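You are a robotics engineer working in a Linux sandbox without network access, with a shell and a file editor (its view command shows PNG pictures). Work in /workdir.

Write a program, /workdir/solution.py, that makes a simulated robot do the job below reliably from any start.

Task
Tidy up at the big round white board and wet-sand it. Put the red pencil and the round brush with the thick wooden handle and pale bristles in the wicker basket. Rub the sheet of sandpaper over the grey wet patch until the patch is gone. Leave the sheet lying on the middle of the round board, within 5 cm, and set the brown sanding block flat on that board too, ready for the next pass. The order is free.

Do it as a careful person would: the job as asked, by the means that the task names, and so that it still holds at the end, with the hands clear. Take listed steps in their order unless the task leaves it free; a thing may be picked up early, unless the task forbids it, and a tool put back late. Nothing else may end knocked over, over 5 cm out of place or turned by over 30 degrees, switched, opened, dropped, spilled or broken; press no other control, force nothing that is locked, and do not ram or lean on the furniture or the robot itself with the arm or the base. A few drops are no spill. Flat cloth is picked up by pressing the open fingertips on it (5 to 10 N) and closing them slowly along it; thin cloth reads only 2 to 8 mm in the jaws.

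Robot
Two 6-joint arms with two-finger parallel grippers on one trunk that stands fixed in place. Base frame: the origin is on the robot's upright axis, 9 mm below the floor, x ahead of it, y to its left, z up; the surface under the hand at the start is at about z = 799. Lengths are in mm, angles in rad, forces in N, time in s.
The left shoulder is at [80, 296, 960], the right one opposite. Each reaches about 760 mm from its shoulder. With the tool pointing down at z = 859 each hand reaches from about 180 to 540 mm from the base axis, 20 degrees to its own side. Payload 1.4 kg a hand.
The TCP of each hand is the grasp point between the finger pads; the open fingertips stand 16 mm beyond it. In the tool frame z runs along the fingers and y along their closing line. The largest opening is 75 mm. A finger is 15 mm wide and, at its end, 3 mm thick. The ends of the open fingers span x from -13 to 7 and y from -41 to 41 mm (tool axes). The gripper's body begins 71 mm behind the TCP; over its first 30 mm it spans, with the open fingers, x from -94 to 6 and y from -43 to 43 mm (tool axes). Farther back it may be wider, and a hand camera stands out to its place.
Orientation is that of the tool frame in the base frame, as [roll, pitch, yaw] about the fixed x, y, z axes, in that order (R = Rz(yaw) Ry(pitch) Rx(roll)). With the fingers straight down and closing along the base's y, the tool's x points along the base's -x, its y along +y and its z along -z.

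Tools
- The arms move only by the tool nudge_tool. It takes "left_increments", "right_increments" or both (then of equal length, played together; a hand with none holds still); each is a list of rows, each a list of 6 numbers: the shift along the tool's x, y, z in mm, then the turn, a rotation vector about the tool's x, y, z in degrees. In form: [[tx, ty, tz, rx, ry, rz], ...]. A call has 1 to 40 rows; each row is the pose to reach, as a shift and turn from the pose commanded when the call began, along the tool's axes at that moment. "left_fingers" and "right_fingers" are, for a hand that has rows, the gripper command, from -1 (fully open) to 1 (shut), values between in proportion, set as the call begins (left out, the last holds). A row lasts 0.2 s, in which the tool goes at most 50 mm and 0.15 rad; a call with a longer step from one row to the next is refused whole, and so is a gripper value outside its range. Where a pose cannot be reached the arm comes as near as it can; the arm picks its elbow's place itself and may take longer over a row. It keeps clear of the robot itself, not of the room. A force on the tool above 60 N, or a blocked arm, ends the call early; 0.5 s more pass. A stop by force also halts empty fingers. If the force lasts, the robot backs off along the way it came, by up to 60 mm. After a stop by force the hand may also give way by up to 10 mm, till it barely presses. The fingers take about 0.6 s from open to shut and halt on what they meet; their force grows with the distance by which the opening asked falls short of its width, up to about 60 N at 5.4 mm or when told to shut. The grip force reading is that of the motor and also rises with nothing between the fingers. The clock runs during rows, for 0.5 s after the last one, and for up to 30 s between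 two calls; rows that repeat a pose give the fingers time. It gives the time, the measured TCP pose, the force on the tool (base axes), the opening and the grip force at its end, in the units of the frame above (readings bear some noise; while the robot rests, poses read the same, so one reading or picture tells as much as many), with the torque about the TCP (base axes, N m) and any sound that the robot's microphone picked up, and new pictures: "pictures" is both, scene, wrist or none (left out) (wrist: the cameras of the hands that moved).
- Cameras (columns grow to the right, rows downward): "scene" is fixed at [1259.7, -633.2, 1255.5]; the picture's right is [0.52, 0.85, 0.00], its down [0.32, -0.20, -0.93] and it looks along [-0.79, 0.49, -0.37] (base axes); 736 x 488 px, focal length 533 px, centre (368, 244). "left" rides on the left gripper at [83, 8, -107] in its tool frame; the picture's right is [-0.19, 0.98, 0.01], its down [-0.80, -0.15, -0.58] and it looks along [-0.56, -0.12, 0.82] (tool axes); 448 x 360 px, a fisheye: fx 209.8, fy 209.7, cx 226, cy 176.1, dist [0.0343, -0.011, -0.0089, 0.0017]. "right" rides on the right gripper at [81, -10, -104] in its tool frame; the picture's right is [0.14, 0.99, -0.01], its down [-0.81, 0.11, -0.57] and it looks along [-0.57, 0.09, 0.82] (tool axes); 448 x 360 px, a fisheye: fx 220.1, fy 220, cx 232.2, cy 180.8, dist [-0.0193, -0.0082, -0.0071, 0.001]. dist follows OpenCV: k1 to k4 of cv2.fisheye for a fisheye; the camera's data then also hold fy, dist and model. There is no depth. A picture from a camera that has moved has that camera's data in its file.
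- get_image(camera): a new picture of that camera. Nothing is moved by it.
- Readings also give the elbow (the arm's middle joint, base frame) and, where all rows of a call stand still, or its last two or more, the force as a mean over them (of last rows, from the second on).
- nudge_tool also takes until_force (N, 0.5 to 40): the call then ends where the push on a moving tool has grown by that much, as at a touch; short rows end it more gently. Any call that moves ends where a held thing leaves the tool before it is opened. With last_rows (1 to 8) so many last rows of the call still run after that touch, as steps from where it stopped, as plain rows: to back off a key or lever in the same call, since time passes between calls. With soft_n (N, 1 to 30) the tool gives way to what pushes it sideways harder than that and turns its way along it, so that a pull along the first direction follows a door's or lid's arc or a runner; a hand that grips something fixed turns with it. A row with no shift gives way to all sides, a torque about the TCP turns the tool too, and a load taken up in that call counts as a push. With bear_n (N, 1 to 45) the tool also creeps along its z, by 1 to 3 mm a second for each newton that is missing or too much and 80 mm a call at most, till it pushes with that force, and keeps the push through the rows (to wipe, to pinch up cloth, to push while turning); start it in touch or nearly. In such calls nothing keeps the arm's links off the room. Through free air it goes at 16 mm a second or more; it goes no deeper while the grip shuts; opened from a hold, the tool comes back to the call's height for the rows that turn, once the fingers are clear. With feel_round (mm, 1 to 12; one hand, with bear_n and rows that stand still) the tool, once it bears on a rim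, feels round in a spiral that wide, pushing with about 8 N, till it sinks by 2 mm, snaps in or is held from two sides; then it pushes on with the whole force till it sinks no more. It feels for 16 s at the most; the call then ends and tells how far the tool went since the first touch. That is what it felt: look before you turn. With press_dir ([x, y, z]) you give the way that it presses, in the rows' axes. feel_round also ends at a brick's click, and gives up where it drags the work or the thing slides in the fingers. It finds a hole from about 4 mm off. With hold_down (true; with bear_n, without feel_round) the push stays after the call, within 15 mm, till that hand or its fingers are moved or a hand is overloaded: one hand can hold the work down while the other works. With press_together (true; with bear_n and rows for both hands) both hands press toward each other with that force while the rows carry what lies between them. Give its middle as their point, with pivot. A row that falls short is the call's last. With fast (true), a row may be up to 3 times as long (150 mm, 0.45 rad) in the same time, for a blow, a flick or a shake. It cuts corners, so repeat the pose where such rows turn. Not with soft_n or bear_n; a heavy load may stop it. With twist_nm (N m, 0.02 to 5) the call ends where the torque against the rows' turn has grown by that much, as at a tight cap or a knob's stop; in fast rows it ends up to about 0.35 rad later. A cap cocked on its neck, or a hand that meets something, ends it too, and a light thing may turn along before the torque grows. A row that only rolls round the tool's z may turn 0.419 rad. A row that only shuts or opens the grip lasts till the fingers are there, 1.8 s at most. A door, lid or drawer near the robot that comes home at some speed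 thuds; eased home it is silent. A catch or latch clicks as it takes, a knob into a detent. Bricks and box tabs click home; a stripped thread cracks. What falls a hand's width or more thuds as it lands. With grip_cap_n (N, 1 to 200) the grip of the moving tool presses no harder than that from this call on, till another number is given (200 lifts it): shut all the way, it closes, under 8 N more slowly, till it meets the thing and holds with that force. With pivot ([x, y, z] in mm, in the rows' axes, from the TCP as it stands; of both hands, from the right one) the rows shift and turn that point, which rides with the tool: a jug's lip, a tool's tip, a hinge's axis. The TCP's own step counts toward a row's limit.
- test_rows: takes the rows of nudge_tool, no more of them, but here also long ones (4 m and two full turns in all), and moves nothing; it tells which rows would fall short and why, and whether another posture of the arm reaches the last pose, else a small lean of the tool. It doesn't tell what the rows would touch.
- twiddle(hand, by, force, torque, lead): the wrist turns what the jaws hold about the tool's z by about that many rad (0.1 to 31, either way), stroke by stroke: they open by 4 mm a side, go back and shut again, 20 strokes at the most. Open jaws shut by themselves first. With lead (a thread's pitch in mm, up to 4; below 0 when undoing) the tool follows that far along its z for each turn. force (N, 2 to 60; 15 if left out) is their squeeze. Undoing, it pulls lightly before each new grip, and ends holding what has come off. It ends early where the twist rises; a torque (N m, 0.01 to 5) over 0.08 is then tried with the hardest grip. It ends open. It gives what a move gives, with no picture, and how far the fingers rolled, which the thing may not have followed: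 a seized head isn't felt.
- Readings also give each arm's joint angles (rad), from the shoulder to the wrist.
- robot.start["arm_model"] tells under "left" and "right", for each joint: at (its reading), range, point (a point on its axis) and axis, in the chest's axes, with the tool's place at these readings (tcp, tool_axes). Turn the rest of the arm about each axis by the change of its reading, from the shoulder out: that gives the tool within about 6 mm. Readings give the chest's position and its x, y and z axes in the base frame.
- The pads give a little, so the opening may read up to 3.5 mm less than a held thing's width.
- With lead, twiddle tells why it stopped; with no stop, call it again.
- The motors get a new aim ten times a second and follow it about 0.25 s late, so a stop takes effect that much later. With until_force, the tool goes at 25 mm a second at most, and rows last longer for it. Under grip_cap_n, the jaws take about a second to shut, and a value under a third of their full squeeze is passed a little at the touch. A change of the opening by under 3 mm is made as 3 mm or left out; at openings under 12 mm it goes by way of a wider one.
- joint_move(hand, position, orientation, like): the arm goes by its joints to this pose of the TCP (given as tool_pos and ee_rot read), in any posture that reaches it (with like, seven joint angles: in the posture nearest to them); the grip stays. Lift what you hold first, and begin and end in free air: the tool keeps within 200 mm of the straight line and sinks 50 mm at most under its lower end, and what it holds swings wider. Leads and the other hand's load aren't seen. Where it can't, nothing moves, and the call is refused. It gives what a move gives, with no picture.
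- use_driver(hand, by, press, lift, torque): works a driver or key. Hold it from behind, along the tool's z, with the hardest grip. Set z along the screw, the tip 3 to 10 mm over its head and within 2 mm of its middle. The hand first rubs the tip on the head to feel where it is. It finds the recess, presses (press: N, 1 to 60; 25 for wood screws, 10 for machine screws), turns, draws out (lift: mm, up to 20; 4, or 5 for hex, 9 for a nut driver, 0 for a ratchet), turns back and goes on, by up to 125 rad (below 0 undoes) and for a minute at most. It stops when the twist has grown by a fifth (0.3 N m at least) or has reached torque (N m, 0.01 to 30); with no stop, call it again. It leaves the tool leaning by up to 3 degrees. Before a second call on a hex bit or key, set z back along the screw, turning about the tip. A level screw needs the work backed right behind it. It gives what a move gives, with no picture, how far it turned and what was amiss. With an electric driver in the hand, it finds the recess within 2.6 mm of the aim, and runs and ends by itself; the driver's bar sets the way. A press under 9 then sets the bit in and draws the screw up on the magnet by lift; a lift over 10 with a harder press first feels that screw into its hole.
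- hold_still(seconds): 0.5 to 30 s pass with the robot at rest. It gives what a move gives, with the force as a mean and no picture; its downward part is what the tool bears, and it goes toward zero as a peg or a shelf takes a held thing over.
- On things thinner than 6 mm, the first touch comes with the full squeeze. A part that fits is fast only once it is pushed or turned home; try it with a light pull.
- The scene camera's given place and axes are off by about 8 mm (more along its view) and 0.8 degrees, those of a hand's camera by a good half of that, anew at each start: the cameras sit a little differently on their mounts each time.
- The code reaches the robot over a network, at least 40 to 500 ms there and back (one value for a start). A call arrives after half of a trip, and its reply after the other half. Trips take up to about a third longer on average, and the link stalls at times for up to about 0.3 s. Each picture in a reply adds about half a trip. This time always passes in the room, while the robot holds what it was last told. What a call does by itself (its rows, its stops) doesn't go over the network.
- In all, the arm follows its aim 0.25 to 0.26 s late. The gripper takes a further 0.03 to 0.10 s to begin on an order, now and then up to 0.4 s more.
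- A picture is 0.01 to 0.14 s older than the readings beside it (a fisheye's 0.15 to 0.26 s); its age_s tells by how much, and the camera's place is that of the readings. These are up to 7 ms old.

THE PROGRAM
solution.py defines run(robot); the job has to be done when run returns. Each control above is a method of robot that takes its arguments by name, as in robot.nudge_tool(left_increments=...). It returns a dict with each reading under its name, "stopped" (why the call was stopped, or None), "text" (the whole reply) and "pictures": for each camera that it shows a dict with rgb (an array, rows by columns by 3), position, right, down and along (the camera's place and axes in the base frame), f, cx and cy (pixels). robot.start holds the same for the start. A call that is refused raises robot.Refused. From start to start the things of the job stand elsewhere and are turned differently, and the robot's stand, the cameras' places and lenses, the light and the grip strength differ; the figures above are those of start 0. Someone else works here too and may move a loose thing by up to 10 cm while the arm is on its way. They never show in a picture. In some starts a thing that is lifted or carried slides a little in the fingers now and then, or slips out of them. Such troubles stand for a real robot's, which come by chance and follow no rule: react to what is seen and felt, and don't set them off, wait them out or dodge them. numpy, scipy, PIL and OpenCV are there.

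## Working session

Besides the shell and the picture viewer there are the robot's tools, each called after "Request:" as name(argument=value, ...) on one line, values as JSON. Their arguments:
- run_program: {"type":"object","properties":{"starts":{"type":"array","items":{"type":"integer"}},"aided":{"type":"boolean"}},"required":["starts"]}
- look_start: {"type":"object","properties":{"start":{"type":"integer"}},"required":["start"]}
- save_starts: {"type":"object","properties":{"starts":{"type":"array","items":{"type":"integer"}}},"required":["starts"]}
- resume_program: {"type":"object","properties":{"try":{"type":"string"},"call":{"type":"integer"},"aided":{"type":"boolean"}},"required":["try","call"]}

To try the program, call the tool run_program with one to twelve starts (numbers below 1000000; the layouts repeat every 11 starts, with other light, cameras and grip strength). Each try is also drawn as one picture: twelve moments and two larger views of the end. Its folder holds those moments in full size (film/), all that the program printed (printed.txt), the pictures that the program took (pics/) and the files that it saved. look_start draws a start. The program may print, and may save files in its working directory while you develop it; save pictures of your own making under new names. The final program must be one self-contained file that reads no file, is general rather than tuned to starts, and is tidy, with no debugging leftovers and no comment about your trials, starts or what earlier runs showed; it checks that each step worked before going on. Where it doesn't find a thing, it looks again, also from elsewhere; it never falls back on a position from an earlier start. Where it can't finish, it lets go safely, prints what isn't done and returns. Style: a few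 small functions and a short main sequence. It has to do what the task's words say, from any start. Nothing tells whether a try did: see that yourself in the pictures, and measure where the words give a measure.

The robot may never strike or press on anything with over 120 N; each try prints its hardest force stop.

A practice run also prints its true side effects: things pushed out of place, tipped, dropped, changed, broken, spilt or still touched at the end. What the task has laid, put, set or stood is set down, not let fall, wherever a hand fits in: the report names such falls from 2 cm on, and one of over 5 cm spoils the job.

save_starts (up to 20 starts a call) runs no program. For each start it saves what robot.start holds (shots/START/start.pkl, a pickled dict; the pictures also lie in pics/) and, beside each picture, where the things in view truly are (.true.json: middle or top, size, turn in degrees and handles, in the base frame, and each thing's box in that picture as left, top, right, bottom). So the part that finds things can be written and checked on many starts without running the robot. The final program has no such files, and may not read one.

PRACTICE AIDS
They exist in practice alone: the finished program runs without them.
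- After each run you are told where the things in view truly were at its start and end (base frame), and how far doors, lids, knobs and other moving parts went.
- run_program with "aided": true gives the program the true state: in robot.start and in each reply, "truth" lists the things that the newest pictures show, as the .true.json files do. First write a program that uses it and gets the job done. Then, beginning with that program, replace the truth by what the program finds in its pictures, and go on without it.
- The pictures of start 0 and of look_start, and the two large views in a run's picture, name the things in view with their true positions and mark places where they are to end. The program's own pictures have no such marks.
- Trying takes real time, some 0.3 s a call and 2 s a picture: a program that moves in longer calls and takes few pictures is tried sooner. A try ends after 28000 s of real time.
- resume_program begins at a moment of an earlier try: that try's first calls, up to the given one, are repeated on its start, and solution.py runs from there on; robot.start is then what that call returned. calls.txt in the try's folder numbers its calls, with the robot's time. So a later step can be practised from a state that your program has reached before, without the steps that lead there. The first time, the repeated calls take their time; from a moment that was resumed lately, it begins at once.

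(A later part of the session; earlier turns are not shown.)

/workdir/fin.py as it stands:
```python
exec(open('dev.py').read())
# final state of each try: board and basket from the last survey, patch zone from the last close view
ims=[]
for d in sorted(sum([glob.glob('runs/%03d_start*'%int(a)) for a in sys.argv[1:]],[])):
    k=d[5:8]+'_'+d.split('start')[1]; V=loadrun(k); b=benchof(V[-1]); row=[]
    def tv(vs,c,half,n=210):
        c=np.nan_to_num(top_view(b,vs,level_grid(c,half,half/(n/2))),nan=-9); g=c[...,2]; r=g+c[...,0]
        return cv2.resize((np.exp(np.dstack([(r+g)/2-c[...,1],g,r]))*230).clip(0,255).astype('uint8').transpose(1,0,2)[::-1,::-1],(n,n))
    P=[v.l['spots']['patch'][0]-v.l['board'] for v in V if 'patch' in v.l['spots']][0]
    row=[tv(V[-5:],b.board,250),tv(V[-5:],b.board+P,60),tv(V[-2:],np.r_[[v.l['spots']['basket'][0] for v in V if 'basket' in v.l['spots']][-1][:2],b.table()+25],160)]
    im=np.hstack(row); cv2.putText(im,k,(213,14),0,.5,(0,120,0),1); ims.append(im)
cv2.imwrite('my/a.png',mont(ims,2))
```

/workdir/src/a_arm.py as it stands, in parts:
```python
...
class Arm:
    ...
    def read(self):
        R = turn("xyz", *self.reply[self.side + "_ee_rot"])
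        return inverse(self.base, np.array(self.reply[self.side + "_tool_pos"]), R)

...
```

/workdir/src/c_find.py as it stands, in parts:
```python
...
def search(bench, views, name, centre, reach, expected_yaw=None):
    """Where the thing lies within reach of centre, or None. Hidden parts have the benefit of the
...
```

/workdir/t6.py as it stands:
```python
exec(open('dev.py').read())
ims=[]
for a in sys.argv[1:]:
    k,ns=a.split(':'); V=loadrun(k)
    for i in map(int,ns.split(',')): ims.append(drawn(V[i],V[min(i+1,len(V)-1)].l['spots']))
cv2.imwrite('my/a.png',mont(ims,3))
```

```bash
cd /workdir && python3 fin.py 27 && grep -n "TROUBLE\|sheet.*NONE" runs/027_start120/out.txt; grep -n "# search sheet" runs/027_start120/out.txt | head -60
```

```text
164:# search sheet v24 reach 140 fit 0.33 NONE
169:# search sheet v25 reach 140 fit 0.33 NONE
27:# search sheet v2 reach 520 fit 0.73 [ 338.  -390.   806.1] 89 from centre [ -84.7 -268.1]
124:# search sheet v16 reach 140 fit 0.74 [ 339.6 -390.6  806.1] 89 from centre [ 1.6 -0.6]
128:# search sheet v17 reach 140 fit 0.70 [ 340.5 -391.2  806.1] 89 from centre [ 0.9 -0.6]
138:# search sheet v18 reach 140 fit 0.67 [ 357.8 -345.1  806.1] 95 from centre [ 0.  -1.6]
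142:# search sheet v19 reach 140 fit 0.60 [ 380.5 -295.1  806.1] 105 from centre [1.2 1.9]
146:# search sheet v20 reach 140 fit 0.69 [ 396.1 -253.4  806.1] 113 from centre [0.9 0. ]
150:# search sheet v21 reach 140 fit 0.68 [ 421.4 -277.7  806.1] 130 from centre [0.9 0.9]
155:# search sheet v22 reach 140 fit 0.70 [ 387.  -287.4  806.1] 131 from centre [1.2 0. ]
159:# search sheet v23 reach 140 fit 0.69 [ 420.3 -288.2  806.1] 142 from centre [1.2 0.3]
164:# search sheet v24 reach 140 fit 0.33 NONE
169:# search sheet v25 reach 140 fit 0.33 NONE
194:# search sheet v28 reach 520 fit 0.63 [ 327.1 -273.5  806. ] 153 from centre [ -94.4 -151.6]
201:# search sheet v33 reach 140 fit 0.71 [ 332.4 -273.2  806. ] 153 from centre [5.3 0.3]
205:# search sheet v34 reach 140 fit 0.67 [ 334.3 -272.2  806. ] 152 from centre [1.9 0.9]
215:# search sheet v35 reach 140 fit 0.65 [ 357.8 -249.7  806. ] 158 from centre [0.  1.6]
219:# search sheet v36 reach 140 fit 0.64 [ 393.  -220.1  806. ] 162 from centre [-0.6  0.3]
223:# search sheet v37 reach 140 fit 0.68 [ 402.1 -234.4  806. ] 158 from centre [-0.3  0.9]
227:# search sheet v38 reach 140 fit 0.66 [ 385.1 -237.1  806. ] 159 from centre [0.  1.9]
231:# search sheet v39 reach 140 fit 0.57 [ 375.7 -210.4  806. ] 172 from centre [-5.  -3.8]
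235:# search sheet v40 reach 140 fit 0.67 [ 406.5 -263.2  806. ] 153 from centre [-8.4  0.9]
239:# search sheet v41 reach 140 fit 0.68 [ 430.9 -311.8  806. ] 142 from centre [-7.8  2.8]
243:# search sheet v42 reach 140 fit 0.68 [ 451.9 -360.9  806. ] 133 from centre [-7.8  4.4]
248:# search sheet v43 reach 140 fit 0.70 [ 449.4 -357.8  806. ] 132 from centre [-2.5  3.1]
273:# search sheet v46 reach 140 fit 0.77 [ 445.  -353.4  806. ] 133 from centre [-4.4  4.4]
316:# search sheet v50 reach 520 fit 0.75 [ 445.1 -358.4  808.2] 132 from centre [  25.  -236.6]
```

View /workdir/my/a.png

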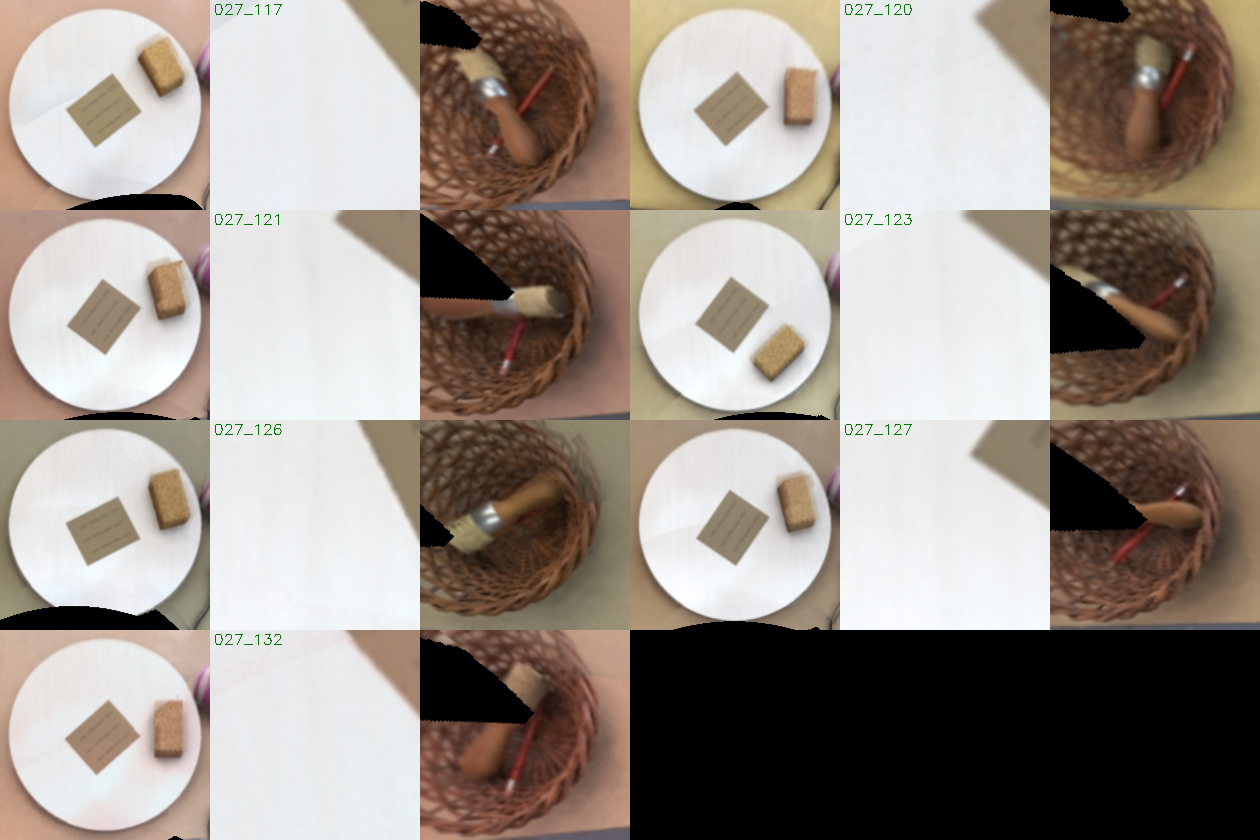

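```bash
cd /workdir && sed -n 150,200p runs/027_start120/out.txt | cut -c1-220; python3 t6.py 27_120:22,23,24,25
```

```text
# search sheet v21 reach 140 fit 0.68 [ 421.4 -277.7  806.1] 130 from centre [0.9 0.9]
  r do_chores/work_sheet/slide_sheet/drag t178 [ 382.1 -241.1  827.7] e [10.4 12.5  4.2] F [3.0, 3.4, 2.6] w 0.0 
  r do_chores/work_sheet/slide_sheet/drag t180 [ 385.6 -287.1  827.8] e [7.6 4.9 4.6] F [-1.2, 1.0, 2.7] w 0.0 
  r do_chores/work_sheet/slide_sheet/look/snap t180 [ 385.6 -287.2  827.9] e [7.6 4.8 4.7] F [0.1, 0.7, 2.7] w 0.0 
# fit_rim v22 [-0.2 -1.1 -0.5 -4.2 -1.3 -2.4] [ 457.8 -368.1  806.1] shift [-0.4  0.2 -0.8]
# search sheet v22 reach 140 fit 0.70 [ 387.  -287.4  806.1] 131 from centre [1.2 0. ]
  r do_chores/work_sheet/slide_sheet/drag t189 [ 419.  -288.7  828.6] e [ 5.6 -0.8  7.2] F [2.0, 0.2, 2.6] w 0.0 
  r do_chores/work_sheet/slide_sheet/look/snap t190 [ 419.  -288.3  828.6] e [ 5.6 -0.4  7.2] F [-0.9, 0.4, 2.4] w 0.0 
# fit_rim v23 [-0.2 -1.1 -0.5 -4.2 -1.2 -2.4] [ 458.6 -365.4  806.1] shift [-0.3 -0.  -0.8]
# search sheet v23 reach 140 fit 0.69 [ 420.3 -288.2  806.1] 142 from centre [1.2 0.3]
  r do_chores/work_sheet/slide_sheet/drag t199 [ 439.6 -250.4  828.3] e [-1.8 -1.   1.6] F [-5.6, -1.3, 0.1] w 0.0 
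  r do_chores/work_sheet/slide_sheet/drag t200 [ 449.2 -249.6  828. ] e [16.2  0.9  6. ] F [-1.4, -0.4, 1.0] w 0.0 
  r do_chores/work_sheet/slide_sheet/look/snap t201 [ 449.2 -249.6  827.9] e [16.2  0.9  5.9] F [-1.9, -0.2, 1.0] w 0.0 
# fit_rim v24 [-0.2 -1.2 -0.5 -4.2 -1.2 -2.4] [ 458.4 -364.9  806.1] shift [-0.3  0.  -0.5]
# search sheet v24 reach 140 fit 0.33 NONE
  r do_chores/work_sheet/slide_sheet/rise t203 [ 430.5 -252.2  868.9] e [-2.9 -1.9 -6.8] F [-1.1, -0.6, -3.0] w 0.0 
  r do_chores/work_sheet/slide_sheet/press_on_sheet/travel t205 [ 448.1 -250.2  929. ] e [-1.4 -0.7 -6.6] F [-0.3, -0.5, -2.0] w 0.0 
  r do_chores/work_sheet/slide_sheet/press_on_sheet/look/snap t206 [ 448.1 -250.2  929. ] e [-1.4 -0.7 -6.6] F [0.2, -0.5, -2.0] w 0.0 
# fit_rim v25 [-0.2 -1.1 -0.5 -4.2 -1.3 -2.5] [ 458.4 -364.9  806.1] shift [ 0.1  0.4 -0.9]
# search sheet v25 reach 140 fit 0.33 NONE
  r clear_hands/rise t208 [ 447.6 -249.7 1031.5] e [-1.9 -0.6  2.3] F [-7.9, -0.6, -4.9] w 0.0 
  r survey/park t210 [ 291.3 -427.  1049.1] e [ 3.2 -2.3 -0.1] F [-0.2, 0.2, -0.9] w 0.0 
  l survey/sweep t214 [ 436.4  101.4 1049.9] e [-3.2  3.5  0.8] F [2.0, -1.2, 1.6] w 75.1 
  l survey/sweep/snap t215 [ 436.4  100.9 1049.8] e [-3.2  3.   0.7] F [-3.2, 1.7, -2.4] w 75.1 
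  l survey/sweep t217 [ 403.6  292.7 1047.6] e [ 3.6 -1.3 -1.3] F [5.0, -1.2, 3.4] w 75.1 
  l survey/sweep/snap t218 [ 403.6  292.7 1047.6] e [ 3.6 -1.3 -1.3] F [4.3, -1.2, 2.0] w 75.1 
# lens_error [0.5 0.9 1.4]
  l survey/park t220 [ 291.   424.8 1048.3] e [ 2.8  0.2 -0.6] F [4.4, 3.6, 3.8] w 75.1 
  r survey/sweep t222 [ 229.8 -646.4 1049.4] e [-1.2  4.1  0.6] F [-2.7, 6.9, -5.7] w 75.1 
  r survey/sweep/snap t223 [ 229.5 -646.5 1049.4] e [-1.5  4.   0.6] F [-1.7, 4.4, -3.5] w 75.1 
  r survey/sweep t225 [ 377.3 -476.2 1046.7] e [ 2.4 -1.5 -2.4] F [5.2, -3.2, 3.1] w 75.1 
  r survey/sweep/snap t226 [ 377.6 -475.7 1046.6] e [ 2.7 -1.  -2.5] F [4.2, -2.6, 2.2] w 75.1 
  r survey/sweep t228 [ 373.6 -294.4 1048.1] e [ 3.6  0.4 -1.2] F [1.6, -0.3, 0.4] w 75.1 
  r survey/sweep/snap t229 [ 373.4 -294.4 1048. ] e [ 3.4  0.4 -1.2] F [3.2, -1.1, 1.4] w 75.1 
  r survey/sweep t231 [ 525.7 -210.7 1049.8] e [-5.5 -2.2  1.1] F [-10.3, -3.0, -6.1] w 75.1 
  r survey/sweep/snap t232 [ 526.1 -210.3 1050.5] e [-5.1 -1.8  1.7] F [-5.8, -0.8, -2.8] w 75.1 
  r survey/sweep t235 [ 319.4  -74.7 1046.5] e [ 2.8  2.3 -2.6] F [4.6, 3.5, 3.8] w 75.1 
  r survey/sweep/snap t236 [ 319.3  -74.6 1046.5] e [ 2.7  2.4 -2.6] F [3.1, 3.1, 2.8] w 75.1 
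# lens_error [-0.1  0.2  0.1]
# fit_rim v28 [-0.3 -0.1 -2.  -3.4 -1.3 -2.5] [ 455.2 -366.6  806. ] shift [  8.8 -17.7  12.1]
# find_board [ 455.2 -366.6  806. ]
# fit_rim v28 [-0.2 -0.1 -2.  -3.3 -1.3 -2.5] [ 455.2 -366.6  806. ] shift [  8.9 -17.7  12. ]
# fit_rim v26 [ 1.1  1.8 -3.1  1.4 -0.3 -0.4] [ 455.2 -366.6  806. ] shift [9.  4.8 2.5]
# search basket v28 reach 700 fit 0.57 [387.7 122.8 826. ] -3 from centre [-67.5 489.4]
# search sheet v28 reach 520 fit 0.63 [ 327.1 -273.5  806. ] 153 from centre [ -94.4 -151.6]
# search block v28 reach 520 fit 0.51 [315.2 -92.9 796. ] 171 from centre [-106.2   29.1]
# find_bottle Spot(p=array([650.2,  98.4, 896. ]), yaw=0.0)
# find_patch Disc(p=array([ 385.6, -221.5,  806. ]), radius=6.976335048675537)
  r do_chores/work_sheet/slide_sheet/press_on_sheet/travel t246 [ 326.6 -274.4  935.5] e [-0.5 -0.9 -0.3] F [3.4, 0.8, 0.8] w 0.0 
  r do_chores/work_sheet/slide_sheet/press_on_sheet/look/snap t247 [ 326.6 -274.4  935.6] e [-0.5 -0.9 -0.3] F [2.9, 0.3, 1.4] w 0.0 
# fit_rim v33 [-0.2 -0.3 -1.9 -3.2 -1.1 -2.4] [ 455.2 -366.6  806. ] shift [-1.3 -0.3  0.3]
```

View /workdir/my/a.png

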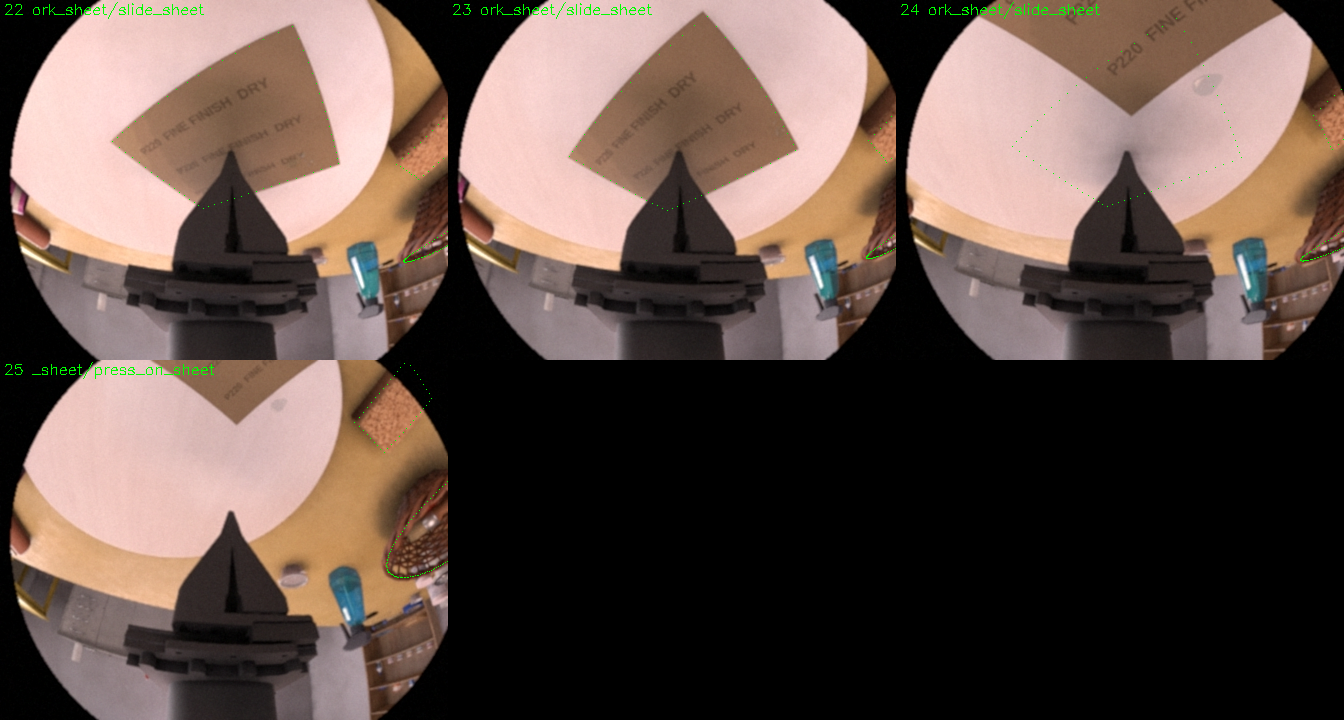

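```bash
cd /workdir && cat > t41.py <<'E'
import glob,re,sys
for d in sorted(glob.glob('runs/0[2-9]*')):
    try: L=open(d+'/out.txt').read().split('\n')
    except: continue
    out=[];Fz=[]
    for i,l in enumerate(L):
        if 'slide_sheet/look/snap' in l:
            s=L[i+2]
            m=re.search(r'from centre \[(.*)\]',s)
            if m:
                x,y=map(float,m.group(1).split()); out.append('%.0f'%((x*x+y*y)**.5))
            else: out.append('X')
            Fz.append(float(re.search(r'F \[.*, (.*)\]',l).group(1)))
    if out: print(d[5:], ' '.join(out), ' | Fz %.1f..%.1f'%(min(Fz),max(Fz)))
E
python3 t41.py; ls runs/027_start120; cat runs/027_start120/printed.txt; sed -n 128,150p runs/027_start120/out.txt | cut -c1-200
```

```text
020_start101 1 3 2 1 1 2 3 4 2 1 2  | Fz 2.3..4.5
020_start103 2 1 2 2 1 2 1 0 2 3 3  | Fz 2.3..4.1
020_start104 4 2 3 2 3 2 3 2 1 1 1  | Fz 2.2..5.1
020_start105 2 3 1 1 2 2 2 2 1 0 1  | Fz 2.6..5.0
020_start107 2 4 1 2 1 3 1 11 12 14 14  | Fz 1.8..5.6
020_start108 1 2 3 2 3 3 3 3 3 2 2  | Fz 2.6..5.7
020_start109 1 3 1 3 3 28 2 2 1 2 2  | Fz 1.4..4.5
020_start110 1 3 1 1 1 6 5 6 4 6 8  | Fz 2.3..4.5
020_start111 2 3 6 6 9 X 11 12 X 2 1 7  | Fz 2.3..6.2
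020_start112 2 1 2 2 2 3 4 2 2 3 4  | Fz 2.1..4.3
021_start111 2 4 4 5 4 3 5 4 5 25 X 1 2 2 1 2 2 21 18 10  | Fz 2.4..6.1
021_start113 2 2 1 0 1 2 1 1 1 2 2 2 4 3 2 3 3 2 2 2  | Fz 2.9..6.1
021_start114 2 1 1 1 1 7 6 6 6 8 8  | Fz 1.9..4.8
021_start115 2 2 1 1 1 3 3 3 3 5 5  | Fz 2.8..4.9
021_start116 3 3 0 1 1 2 1 2 1 2 2  | Fz 2.9..4.7
021_start117 3 3 0 2 0 2 2 2 2 2 3  | Fz 2.6..4.5
021_start118 1 2 2 2 2 2 6 9 11 11 10 1 0 2 2 1 1 0 1 2  | Fz 2.8..5.0
021_start119 2 4 3 2 2 1 2 2 2 2 2  | Fz 1.9..4.1
021_start120 2 3 3 1 0 2 X 4 7 4 5  | Fz 1.1..4.0
021_start121 4 2 1 2 1 3 2 3 1 2 3  | Fz 2.5..4.5
021_start122 5 7 7 7 5 6 7 10 16 29 20 22 18  | Fz 2.3..7.9
022_start114 1 2 1 0 1 2 1 1 0 0 2 2  | Fz 2.4..4.2
022_start117 3 2 1 1 1 0 2 3 3 4 5  | Fz 2.7..5.0
022_start119 4 2 2 2 2 7 4 4 4 5 6 8  | Fz 2.3..5.1
022_start120 1 2 1 2 1 1 4 35 2 2 2 2  | Fz 2.1..5.1
022_start121 4 2 1 3 2 2 2 2 1 1 2 3  | Fz 2.3..4.8
022_start122 5 7 7 6 6 6 5 5 8 17 27 11  | Fz 2.2..5.4
027_start117 3 3 1 2 1 3 2 4 4 5 6  | Fz 3.1..4.7
027_start120 2 2 1 1 1 1 X 2 1 1 2 6 8 8 9  | Fz 1.0..5.2
027_start121 3 1 1 2 2 3 3 4 4 3 3 3  | Fz 2.1..4.6
027_start123 3 3 2 1 1 1 3 2 2 2 2 0  | Fz 2.0..4.6
027_start126 3 1 1 1 3 2 2 4 5 8 8  | Fz 2.3..5.2
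027_start127 2 2 1 1 1 2 3 5 3 4 5  | Fz 2.1..4.3
027_start132 1 3 X 1 0 0 2 X 2 4 2  | Fz 2.4..4.1
calls.txt
film
film.png
log.pkl
out.txt
pics
printed.txt
solution.py
Looking again: the sheet was not found
Done: put the pencil in the basket
Done: put the round brush in the basket
Done: sand the wet patch away
Done: leave the sheet on the middle of the board
Done: set the sanding block on the board
# search sheet v17 reach 140 fit 0.70 [ 340.5 -391.2  806.1] 89 from centre [ 0.9 -0.6]
  r do_chores/work_sheet/slide_sheet/press_on_sheet/settle t145 [ 342.1 -391.8  840.9] e [ 1.7 -0.6  2.6] F [-0.4, -0.1, 2.2] w 0.0 
  r do_chores/work_sheet/slide_sheet/press_on_sheet/sink t146 [ 341.2 -391.5  836.4] e [ 1.4 -0.5  3. ] F [0.0, -0.2, 0.8] w 0.0 
  r do_chores/work_sheet/slide_sheet/press_on_sheet/sink t147 [ 341.3 -391.9  831.1] e [ 1.8 -0.9  2.8] F [1.9, 0.7, 2.3] w 0.0 
  r do_chores/work_sheet/slide_sheet/press_on_sheet/sink t148 [ 341.1 -391.6  827.9] e [ 1.9 -0.9  4.5] F [0.9, -0.8, 4.4] w 0.0 
  r do_chores/work_sheet/slide_sheet/press_on_sheet/sink t149 [ 341.2 -391.2  827.8] e [ 2.3 -0.8  9.3] F [-3.5, 0.8, 9.0] w 0.0 
  r do_chores/work_sheet/slide_sheet/press_on_sheet/sink t150 [ 341.2 -391.7  827.8] e [ 2.5 -1.2 14.3] F [-3.0, 0.8, 13.5] w 0.0 
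  r do_chores/work_sheet/slide_sheet/drag t152 [ 356.5 -343.8  827.9] e [ 4.8 -0.6  5. ] F [0.7, 0.4, 3.1] w 0.0 
  r do_chores/work_sheet/slide_sheet/look/snap t152 [ 356.5 -343.5  827.9] e [ 4.8 -0.3  5. ] F [-0.3, 0.4, 2.6] w 0.0 
# fit_rim v18 [-0.3 -1.1 -0.5 -4.2 -1.3 -2.4] [ 457.5 -367.   806.1] shift [-0.3  0.3 -0.6]
# search sheet v18 reach 140 fit 0.67 [ 357.8 -345.1  806.1] 95 from centre [ 0.  -1.6]
  r do_chores/work_sheet/slide_sheet/drag t155 [ 379.3 -296.9  828. ] e [6.9 0.7 5.4] F [-1.7, -0.9, 4.2] w 0.0 
  r do_chores/work_sheet/slide_sheet/look/snap t156 [ 379.3 -296.9  828. ] e [6.9 0.7 5.4] F [-1.5, -0.3, 5.2] w 0.0 
# fit_rim v19 [-0.2 -1.1 -0.5 -4.2 -1.2 -2.4] [ 457.2 -367.   806.1] shift [-0.3  0.1 -0.5]
# search sheet v19 reach 140 fit 0.60 [ 380.5 -295.1  806.1] 105 from centre [1.2 1.9]
  r do_chores/work_sheet/slide_sheet/drag t158 [ 395.1 -253.3  828.4] e [ 5.4 -1.2  6.3] F [1.1, 0.0, 4.2] w 0.0 
  r do_chores/work_sheet/slide_sheet/look/snap t159 [ 395.  -253.2  828.3] e [ 5.3 -1.1  6.2] F [-0.7, -1.3, 3.5] w 0.0 
# fit_rim v20 [-0.2 -1.2 -0.5 -4.2 -1.1 -2.4] [ 458.3 -364.5  806.1] shift [-0.2 -0.1 -0.4]
# search sheet v20 reach 140 fit 0.69 [ 396.1 -253.4  806.1] 113 from centre [0.9 0. ]
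  r do_chores/work_sheet/slide_sheet/drag t168 [ 420.6 -279.   829.1] e [10.1  7.2  6.7] F [0.2, 2.5, 2.4] w 0.0 
  r do_chores/work_sheet/slide_sheet/look/snap t169 [ 420.7 -279.   829.1] e [10.2  7.2  6.7] F [-3.1, 1.1, 3.4] w 0.0 
# fit_rim v21 [-0.3 -1.1 -0.5 -4.2 -1.3 -2.4] [ 457.3 -367.2  806.1] shift [-0.5  0.3 -1. ]
# search sheet v21 reach 140 fit 0.68 [ 421.4 -277.7  806.1] 130 from centre [0.9 0.9]
```

```bash
cd /workdir && for r in 027_start132 021_start111 020_start111 021_start120; do echo $r; grep -n -A7 "search sheet.*NONE" runs/$r/out.txt | grep "search sheet" | cut -c1-200; done; python3 t6.py 27_132:20,21,27,28
```

```text
027_start132
146:# search sheet v19 reach 140 fit 0.43 NONE
151-# search sheet v20 reach 140 fit 0.76 [ 449.8 -192.3  821.1] 120 from centre [-0.3  1.6]
183:# search sheet v26 reach 140 fit 0.38 NONE
188-# search sheet v27 reach 140 fit 0.69 [ 433.  -163.2  821.1] 150 from centre [-5.6 -2.2]
021_start111
190:# search sheet v29 reach 140 fit 0.42 NONE
195-# search sheet v30 reach 140 fit 0.59 [ 452.  -694.1  812.9] 130 from centre [-12.2  39.4]
020_start111
154:# search sheet v22 reach 140 fit 0.37 NONE
159-# search sheet v23 reach 140 fit 0.51 [ 562.2 -663.6  811.8] 157 from centre [-13.4   5.3]
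184:# search sheet v27 reach 140 fit 0.40 NONE
189:# search sheet v28 reach 140 fit 0.40 NONE
312:# search sheet v48 reach 520 fit 0.42 NONE
021_start120
204:# search sheet v32 reach 140 fit 0.45 NONE
209-# search sheet v33 reach 140 fit 0.56 [ 334.4 -252.5  805.5] 144 from centre [-33.1  -4.4]
```

View /workdir/my/a.png

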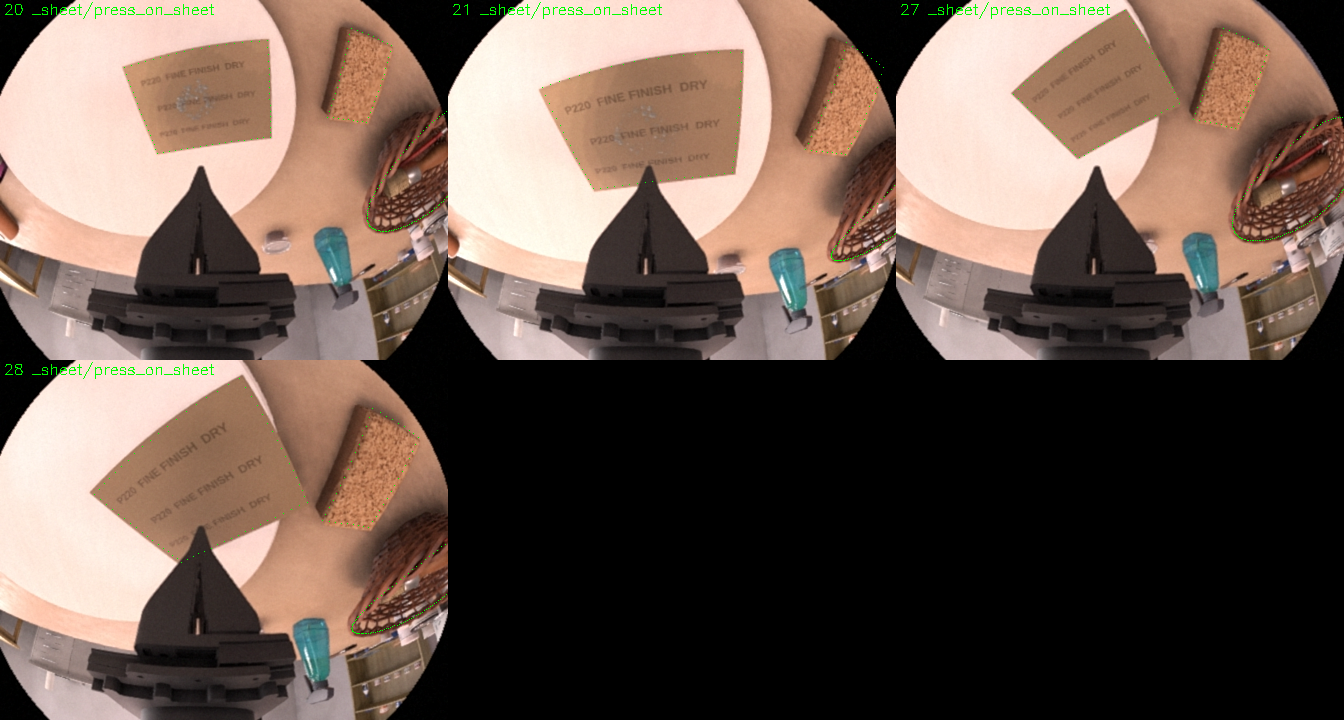

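```bash
cd /workdir && grep -n -i "press\|FRICTION" sol_v11.py | head -30; echo; grep -n -i "press\|FRICTION" sol_v18.py | head -30; ls runs | tr '\n' ' '; cat exp_drag.py | head -60
```

```text
7:from contextlib import suppress
192:        """Go to a pose nearby and steer out the level error that the joints' friction leaves."""
902:PRESS, DRAG = 5.5, 2.5
905:def press_on_sheet(bench, arm):
923:    """Slide the pressed fingertips along these corners, making up for the joints' give."""
924:    def pressing(p, pull):
925:        return arm.pushing(arm.joints(p, downward(arm.bearing(p)), 0.12), pull - PRESS * UP)
931:        path += [pressing(p, pull) for p in np.linspace(at, to, int(apart(to, at) / 15) + 2)]
933:    arm.follow(path + [pressing(at, 0)], pace=18)
961:        press_on_sheet(bench, arm)
1012:        with suppress(Trouble):
1020:np.set_printoptions(precision=1, suppress=True, linewidth=200)

7:from contextlib import suppress
192:        """Go to a pose nearby and steer out the level error that the joints' friction leaves."""
909:FRICTION = 0.7  # of the sheet on the board
913:def press_on_sheet(bench, arm):
930:def drag(arm, corners, press):
931:    """Slide the pressed fingertips along these corners, making up for the joints' give."""
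932:    def pressing(p, way):
934:        return arm.pushing(q, press * (FRICTION * way - UP))
940:        path += [pressing(p, way) for p in np.linspace(at, to, int(apart(to, at) / 15) + 2)]
942:    arm.follow(path + [pressing(at, 0)], pace=18)
947:    have slid on the sheet are set on it anew; if the board has come along, they press less."""
952:            press_on_sheet(bench, arm)
953:        press = np.interp(apart(bench.board, bench.first_board), [10, 28], [4.0, 2.5])
954:        drag(arm, corners + bench.board - board, press)
1034:        with suppress(Trouble):
1042:np.set_printoptions(precision=1, suppress=True, linewidth=200)
002_start0 003_start0 004_start4 005_start4 006_start4 007_start2 008_start0 008_start1 008_start2 008_start5 009_start10 009_start11 009_start12 009_start16 009_start3 009_start6 010_start1 010_start10 010_start7 011_start22 011_start24 011_start25 011_start26 011_start27 011_start28 011_start29 011_start30 011_start31 012_start22 013_start22 013_start24 013_start31 014_start22 014_start31 015_start22 016_start22 016_start24 016_start31 017_start22 017_start24 017_start31 018_start100 018_start101 018_start102 018_start103 018_start104 018_start105 018_start106 018_start22 019_start106 020_start101 020_start103 020_start104 020_start105 020_start107 020_start108 020_start109 020_start110 020_start111 020_start112 021_start111 021_start113 021_start114 021_start115 021_start116 021_start117 021_start118 021_start119 021_start120 021_start121 021_start122 022_start114 022_start117 022_start119 022_start120 022_start121 022_start122 023_start120 024_start120 025_start117 026_start117 027_start117 027_start120 027_start121 027_start123 027_start126 027_start127 027_start132 

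def xdrag(arm, corners, press, lean, mu):
    def pressing(p, pull):
        return arm.pushing(arm.joints(p, downward(arm.bearing(p), np.radians(lean)), 0.12), pull - press * UP)
    at, path = arm.pose()[0], []
    for corner in corners:
        to = np.r_[corner[:2], at[2]]
        pull = press * mu * (to - at) / max(apart(to, at), 1)
        path += [pressing(p, pull) for p in np.linspace(at, to, int(apart(to, at) / 15) + 2)]
        at = to
    arm.follow(path + [pressing(at, 0)], pace=18)

VARIANTS = [(3.5, 0, 12, .45), (3.5, 0, 12, .7), (3.5, 0, 6, .7), (3.5, 0, 20, .7), (2.5, 0, 12, .7), (4.5, 0, 12, .7), (3.5, 0, 0, .7), (3.5, 70, 12, .7)]
def run(robot):
    bench = Bench(robot); survey(bench); arm = bench.right
    def state():
        arm.send(arm.command[None], pictures="scene")
        s = np.array(_TR['220-grit sandpaper']['centre']); b = np.array(_TR['round board']['centre'])
        return (s - arm.pose()[0])[:2], b[:2], s[:2]
    _, b0, _ = state(); off = bench.board[:2] - b0; rel = bench.spot('patch').p - bench.board
    for n, (press, gap, lean, mu) in enumerate(VARIANTS):
        _, b, s = state(); bench.board[:2] = b + off
        p = np.r_[s + off, bench.board[2]]
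        R = forward(arm.base, arm.joints(p, downward(arm.bearing(p), np.radians(lean)), 0.15) + arm.offset)[1]
        travel(bench, arm, p + UP * 50, R, gap=gap); arm.settle(p + UP * 32, R, 5); arm.sink(p - UP * 10, R)
        c = bench.board + rel
        out = []; c0, b0, _ = state()
        for leg in [[c], *strokes(Disc(c, 30), arm.bearing(c))]:
            xdrag(arm, leg, press, lean, mu); c1, b1, _ = state()
            out.append('%2.0f/%-2.0f(%2.0f)' % (np.linalg.norm(c1 - c0), np.linalg.norm(b1 - b0), apart(arm.pose()[0], leg[-1]))); c0, b0 = c1, b1
        say('@ P%.1f gap%2d lean%3d mu%.2f' % (press, gap, lean, mu), ' '.join(out), b1)
        rise(arm, bench.board[2] + 70)
        if n == 0:
            _, b, s = state(); bench.note('sheet', Spot(np.r_[s + off, bench.board[2]], 0))
            slide_sheet(bench, arm, [[bench.board]])
            check_patch(bench, [look_down_on(bench, arm, c)])
```

```bash
cd /workdir && cat > t42.py <<'E'
import glob,re,sys,numpy as np
for d in sorted(glob.glob('runs/01[0-9]*')):
    try: L=open(d+'/out.txt').read().split('\n')
    except: continue
    F=[]
    for l in L:
        if '/drag t' in l:
            F.append(eval(re.search(r'F (\[.*?\])',l).group(1)))
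    b=[l for l in L if l.startswith('# find_board')]
    if F: F=np.array(F); print(d[5:], len(F), 'Fz %.1f..%.1f mean %.1f'%(F[:,2].min(),F[:,2].max(),F[:,2].mean()), b[0][12:] if b else '', b[-1][12:] if b else '')
E
python3 t42.py
```

```text
010_start1 9 Fz 3.1..8.3 mean 5.8  
010_start10 8 Fz 3.5..7.1 mean 5.1  
010_start7 16 Fz 3.6..6.2 mean 5.0  
011_start22 9 Fz 3.9..6.9 mean 5.0  
011_start24 9 Fz 1.8..11.6 mean 5.0  
011_start25 8 Fz 3.9..6.9 mean 5.3  
011_start26 8 Fz 3.5..5.5 mean 4.4  
011_start27 8 Fz 4.8..7.3 mean 5.9  
011_start28 8 Fz 4.0..6.9 mean 5.5  
011_start29 12 Fz 2.8..6.4 mean 5.0  
011_start30 8 Fz 5.6..15.3 mean 7.4  
011_start31 9 Fz 3.8..7.5 mean 5.7  
013_start22 13 Fz 4.4..7.1 mean 5.6  
013_start24 7 Fz 3.6..6.9 mean 4.4  
013_start31 10 Fz 3.9..6.5 mean 5.4  
017_start22 1 Fz 4.1..4.1 mean 4.1  
017_start24 1 Fz 5.5..5.5 mean 5.5  
017_start31 1 Fz 4.4..4.4 mean 4.4  
018_start100 15 Fz 1.2..5.4 mean 3.7  
018_start101 4 Fz 2.8..5.1 mean 3.7  
018_start102 14 Fz 2.8..5.0 mean 4.1  
018_start103 4 Fz 2.4..3.9 mean 3.1  
018_start104 12 Fz 2.1..4.8 mean 3.2  
018_start105 3 Fz 3.7..4.4 mean 4.0  
018_start106 13 Fz 1.6..4.7 mean 3.4  
018_start22 13 Fz 2.3..5.2 mean 3.7  
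019_start106 1 Fz 1.7..1.7 mean 1.7  
```

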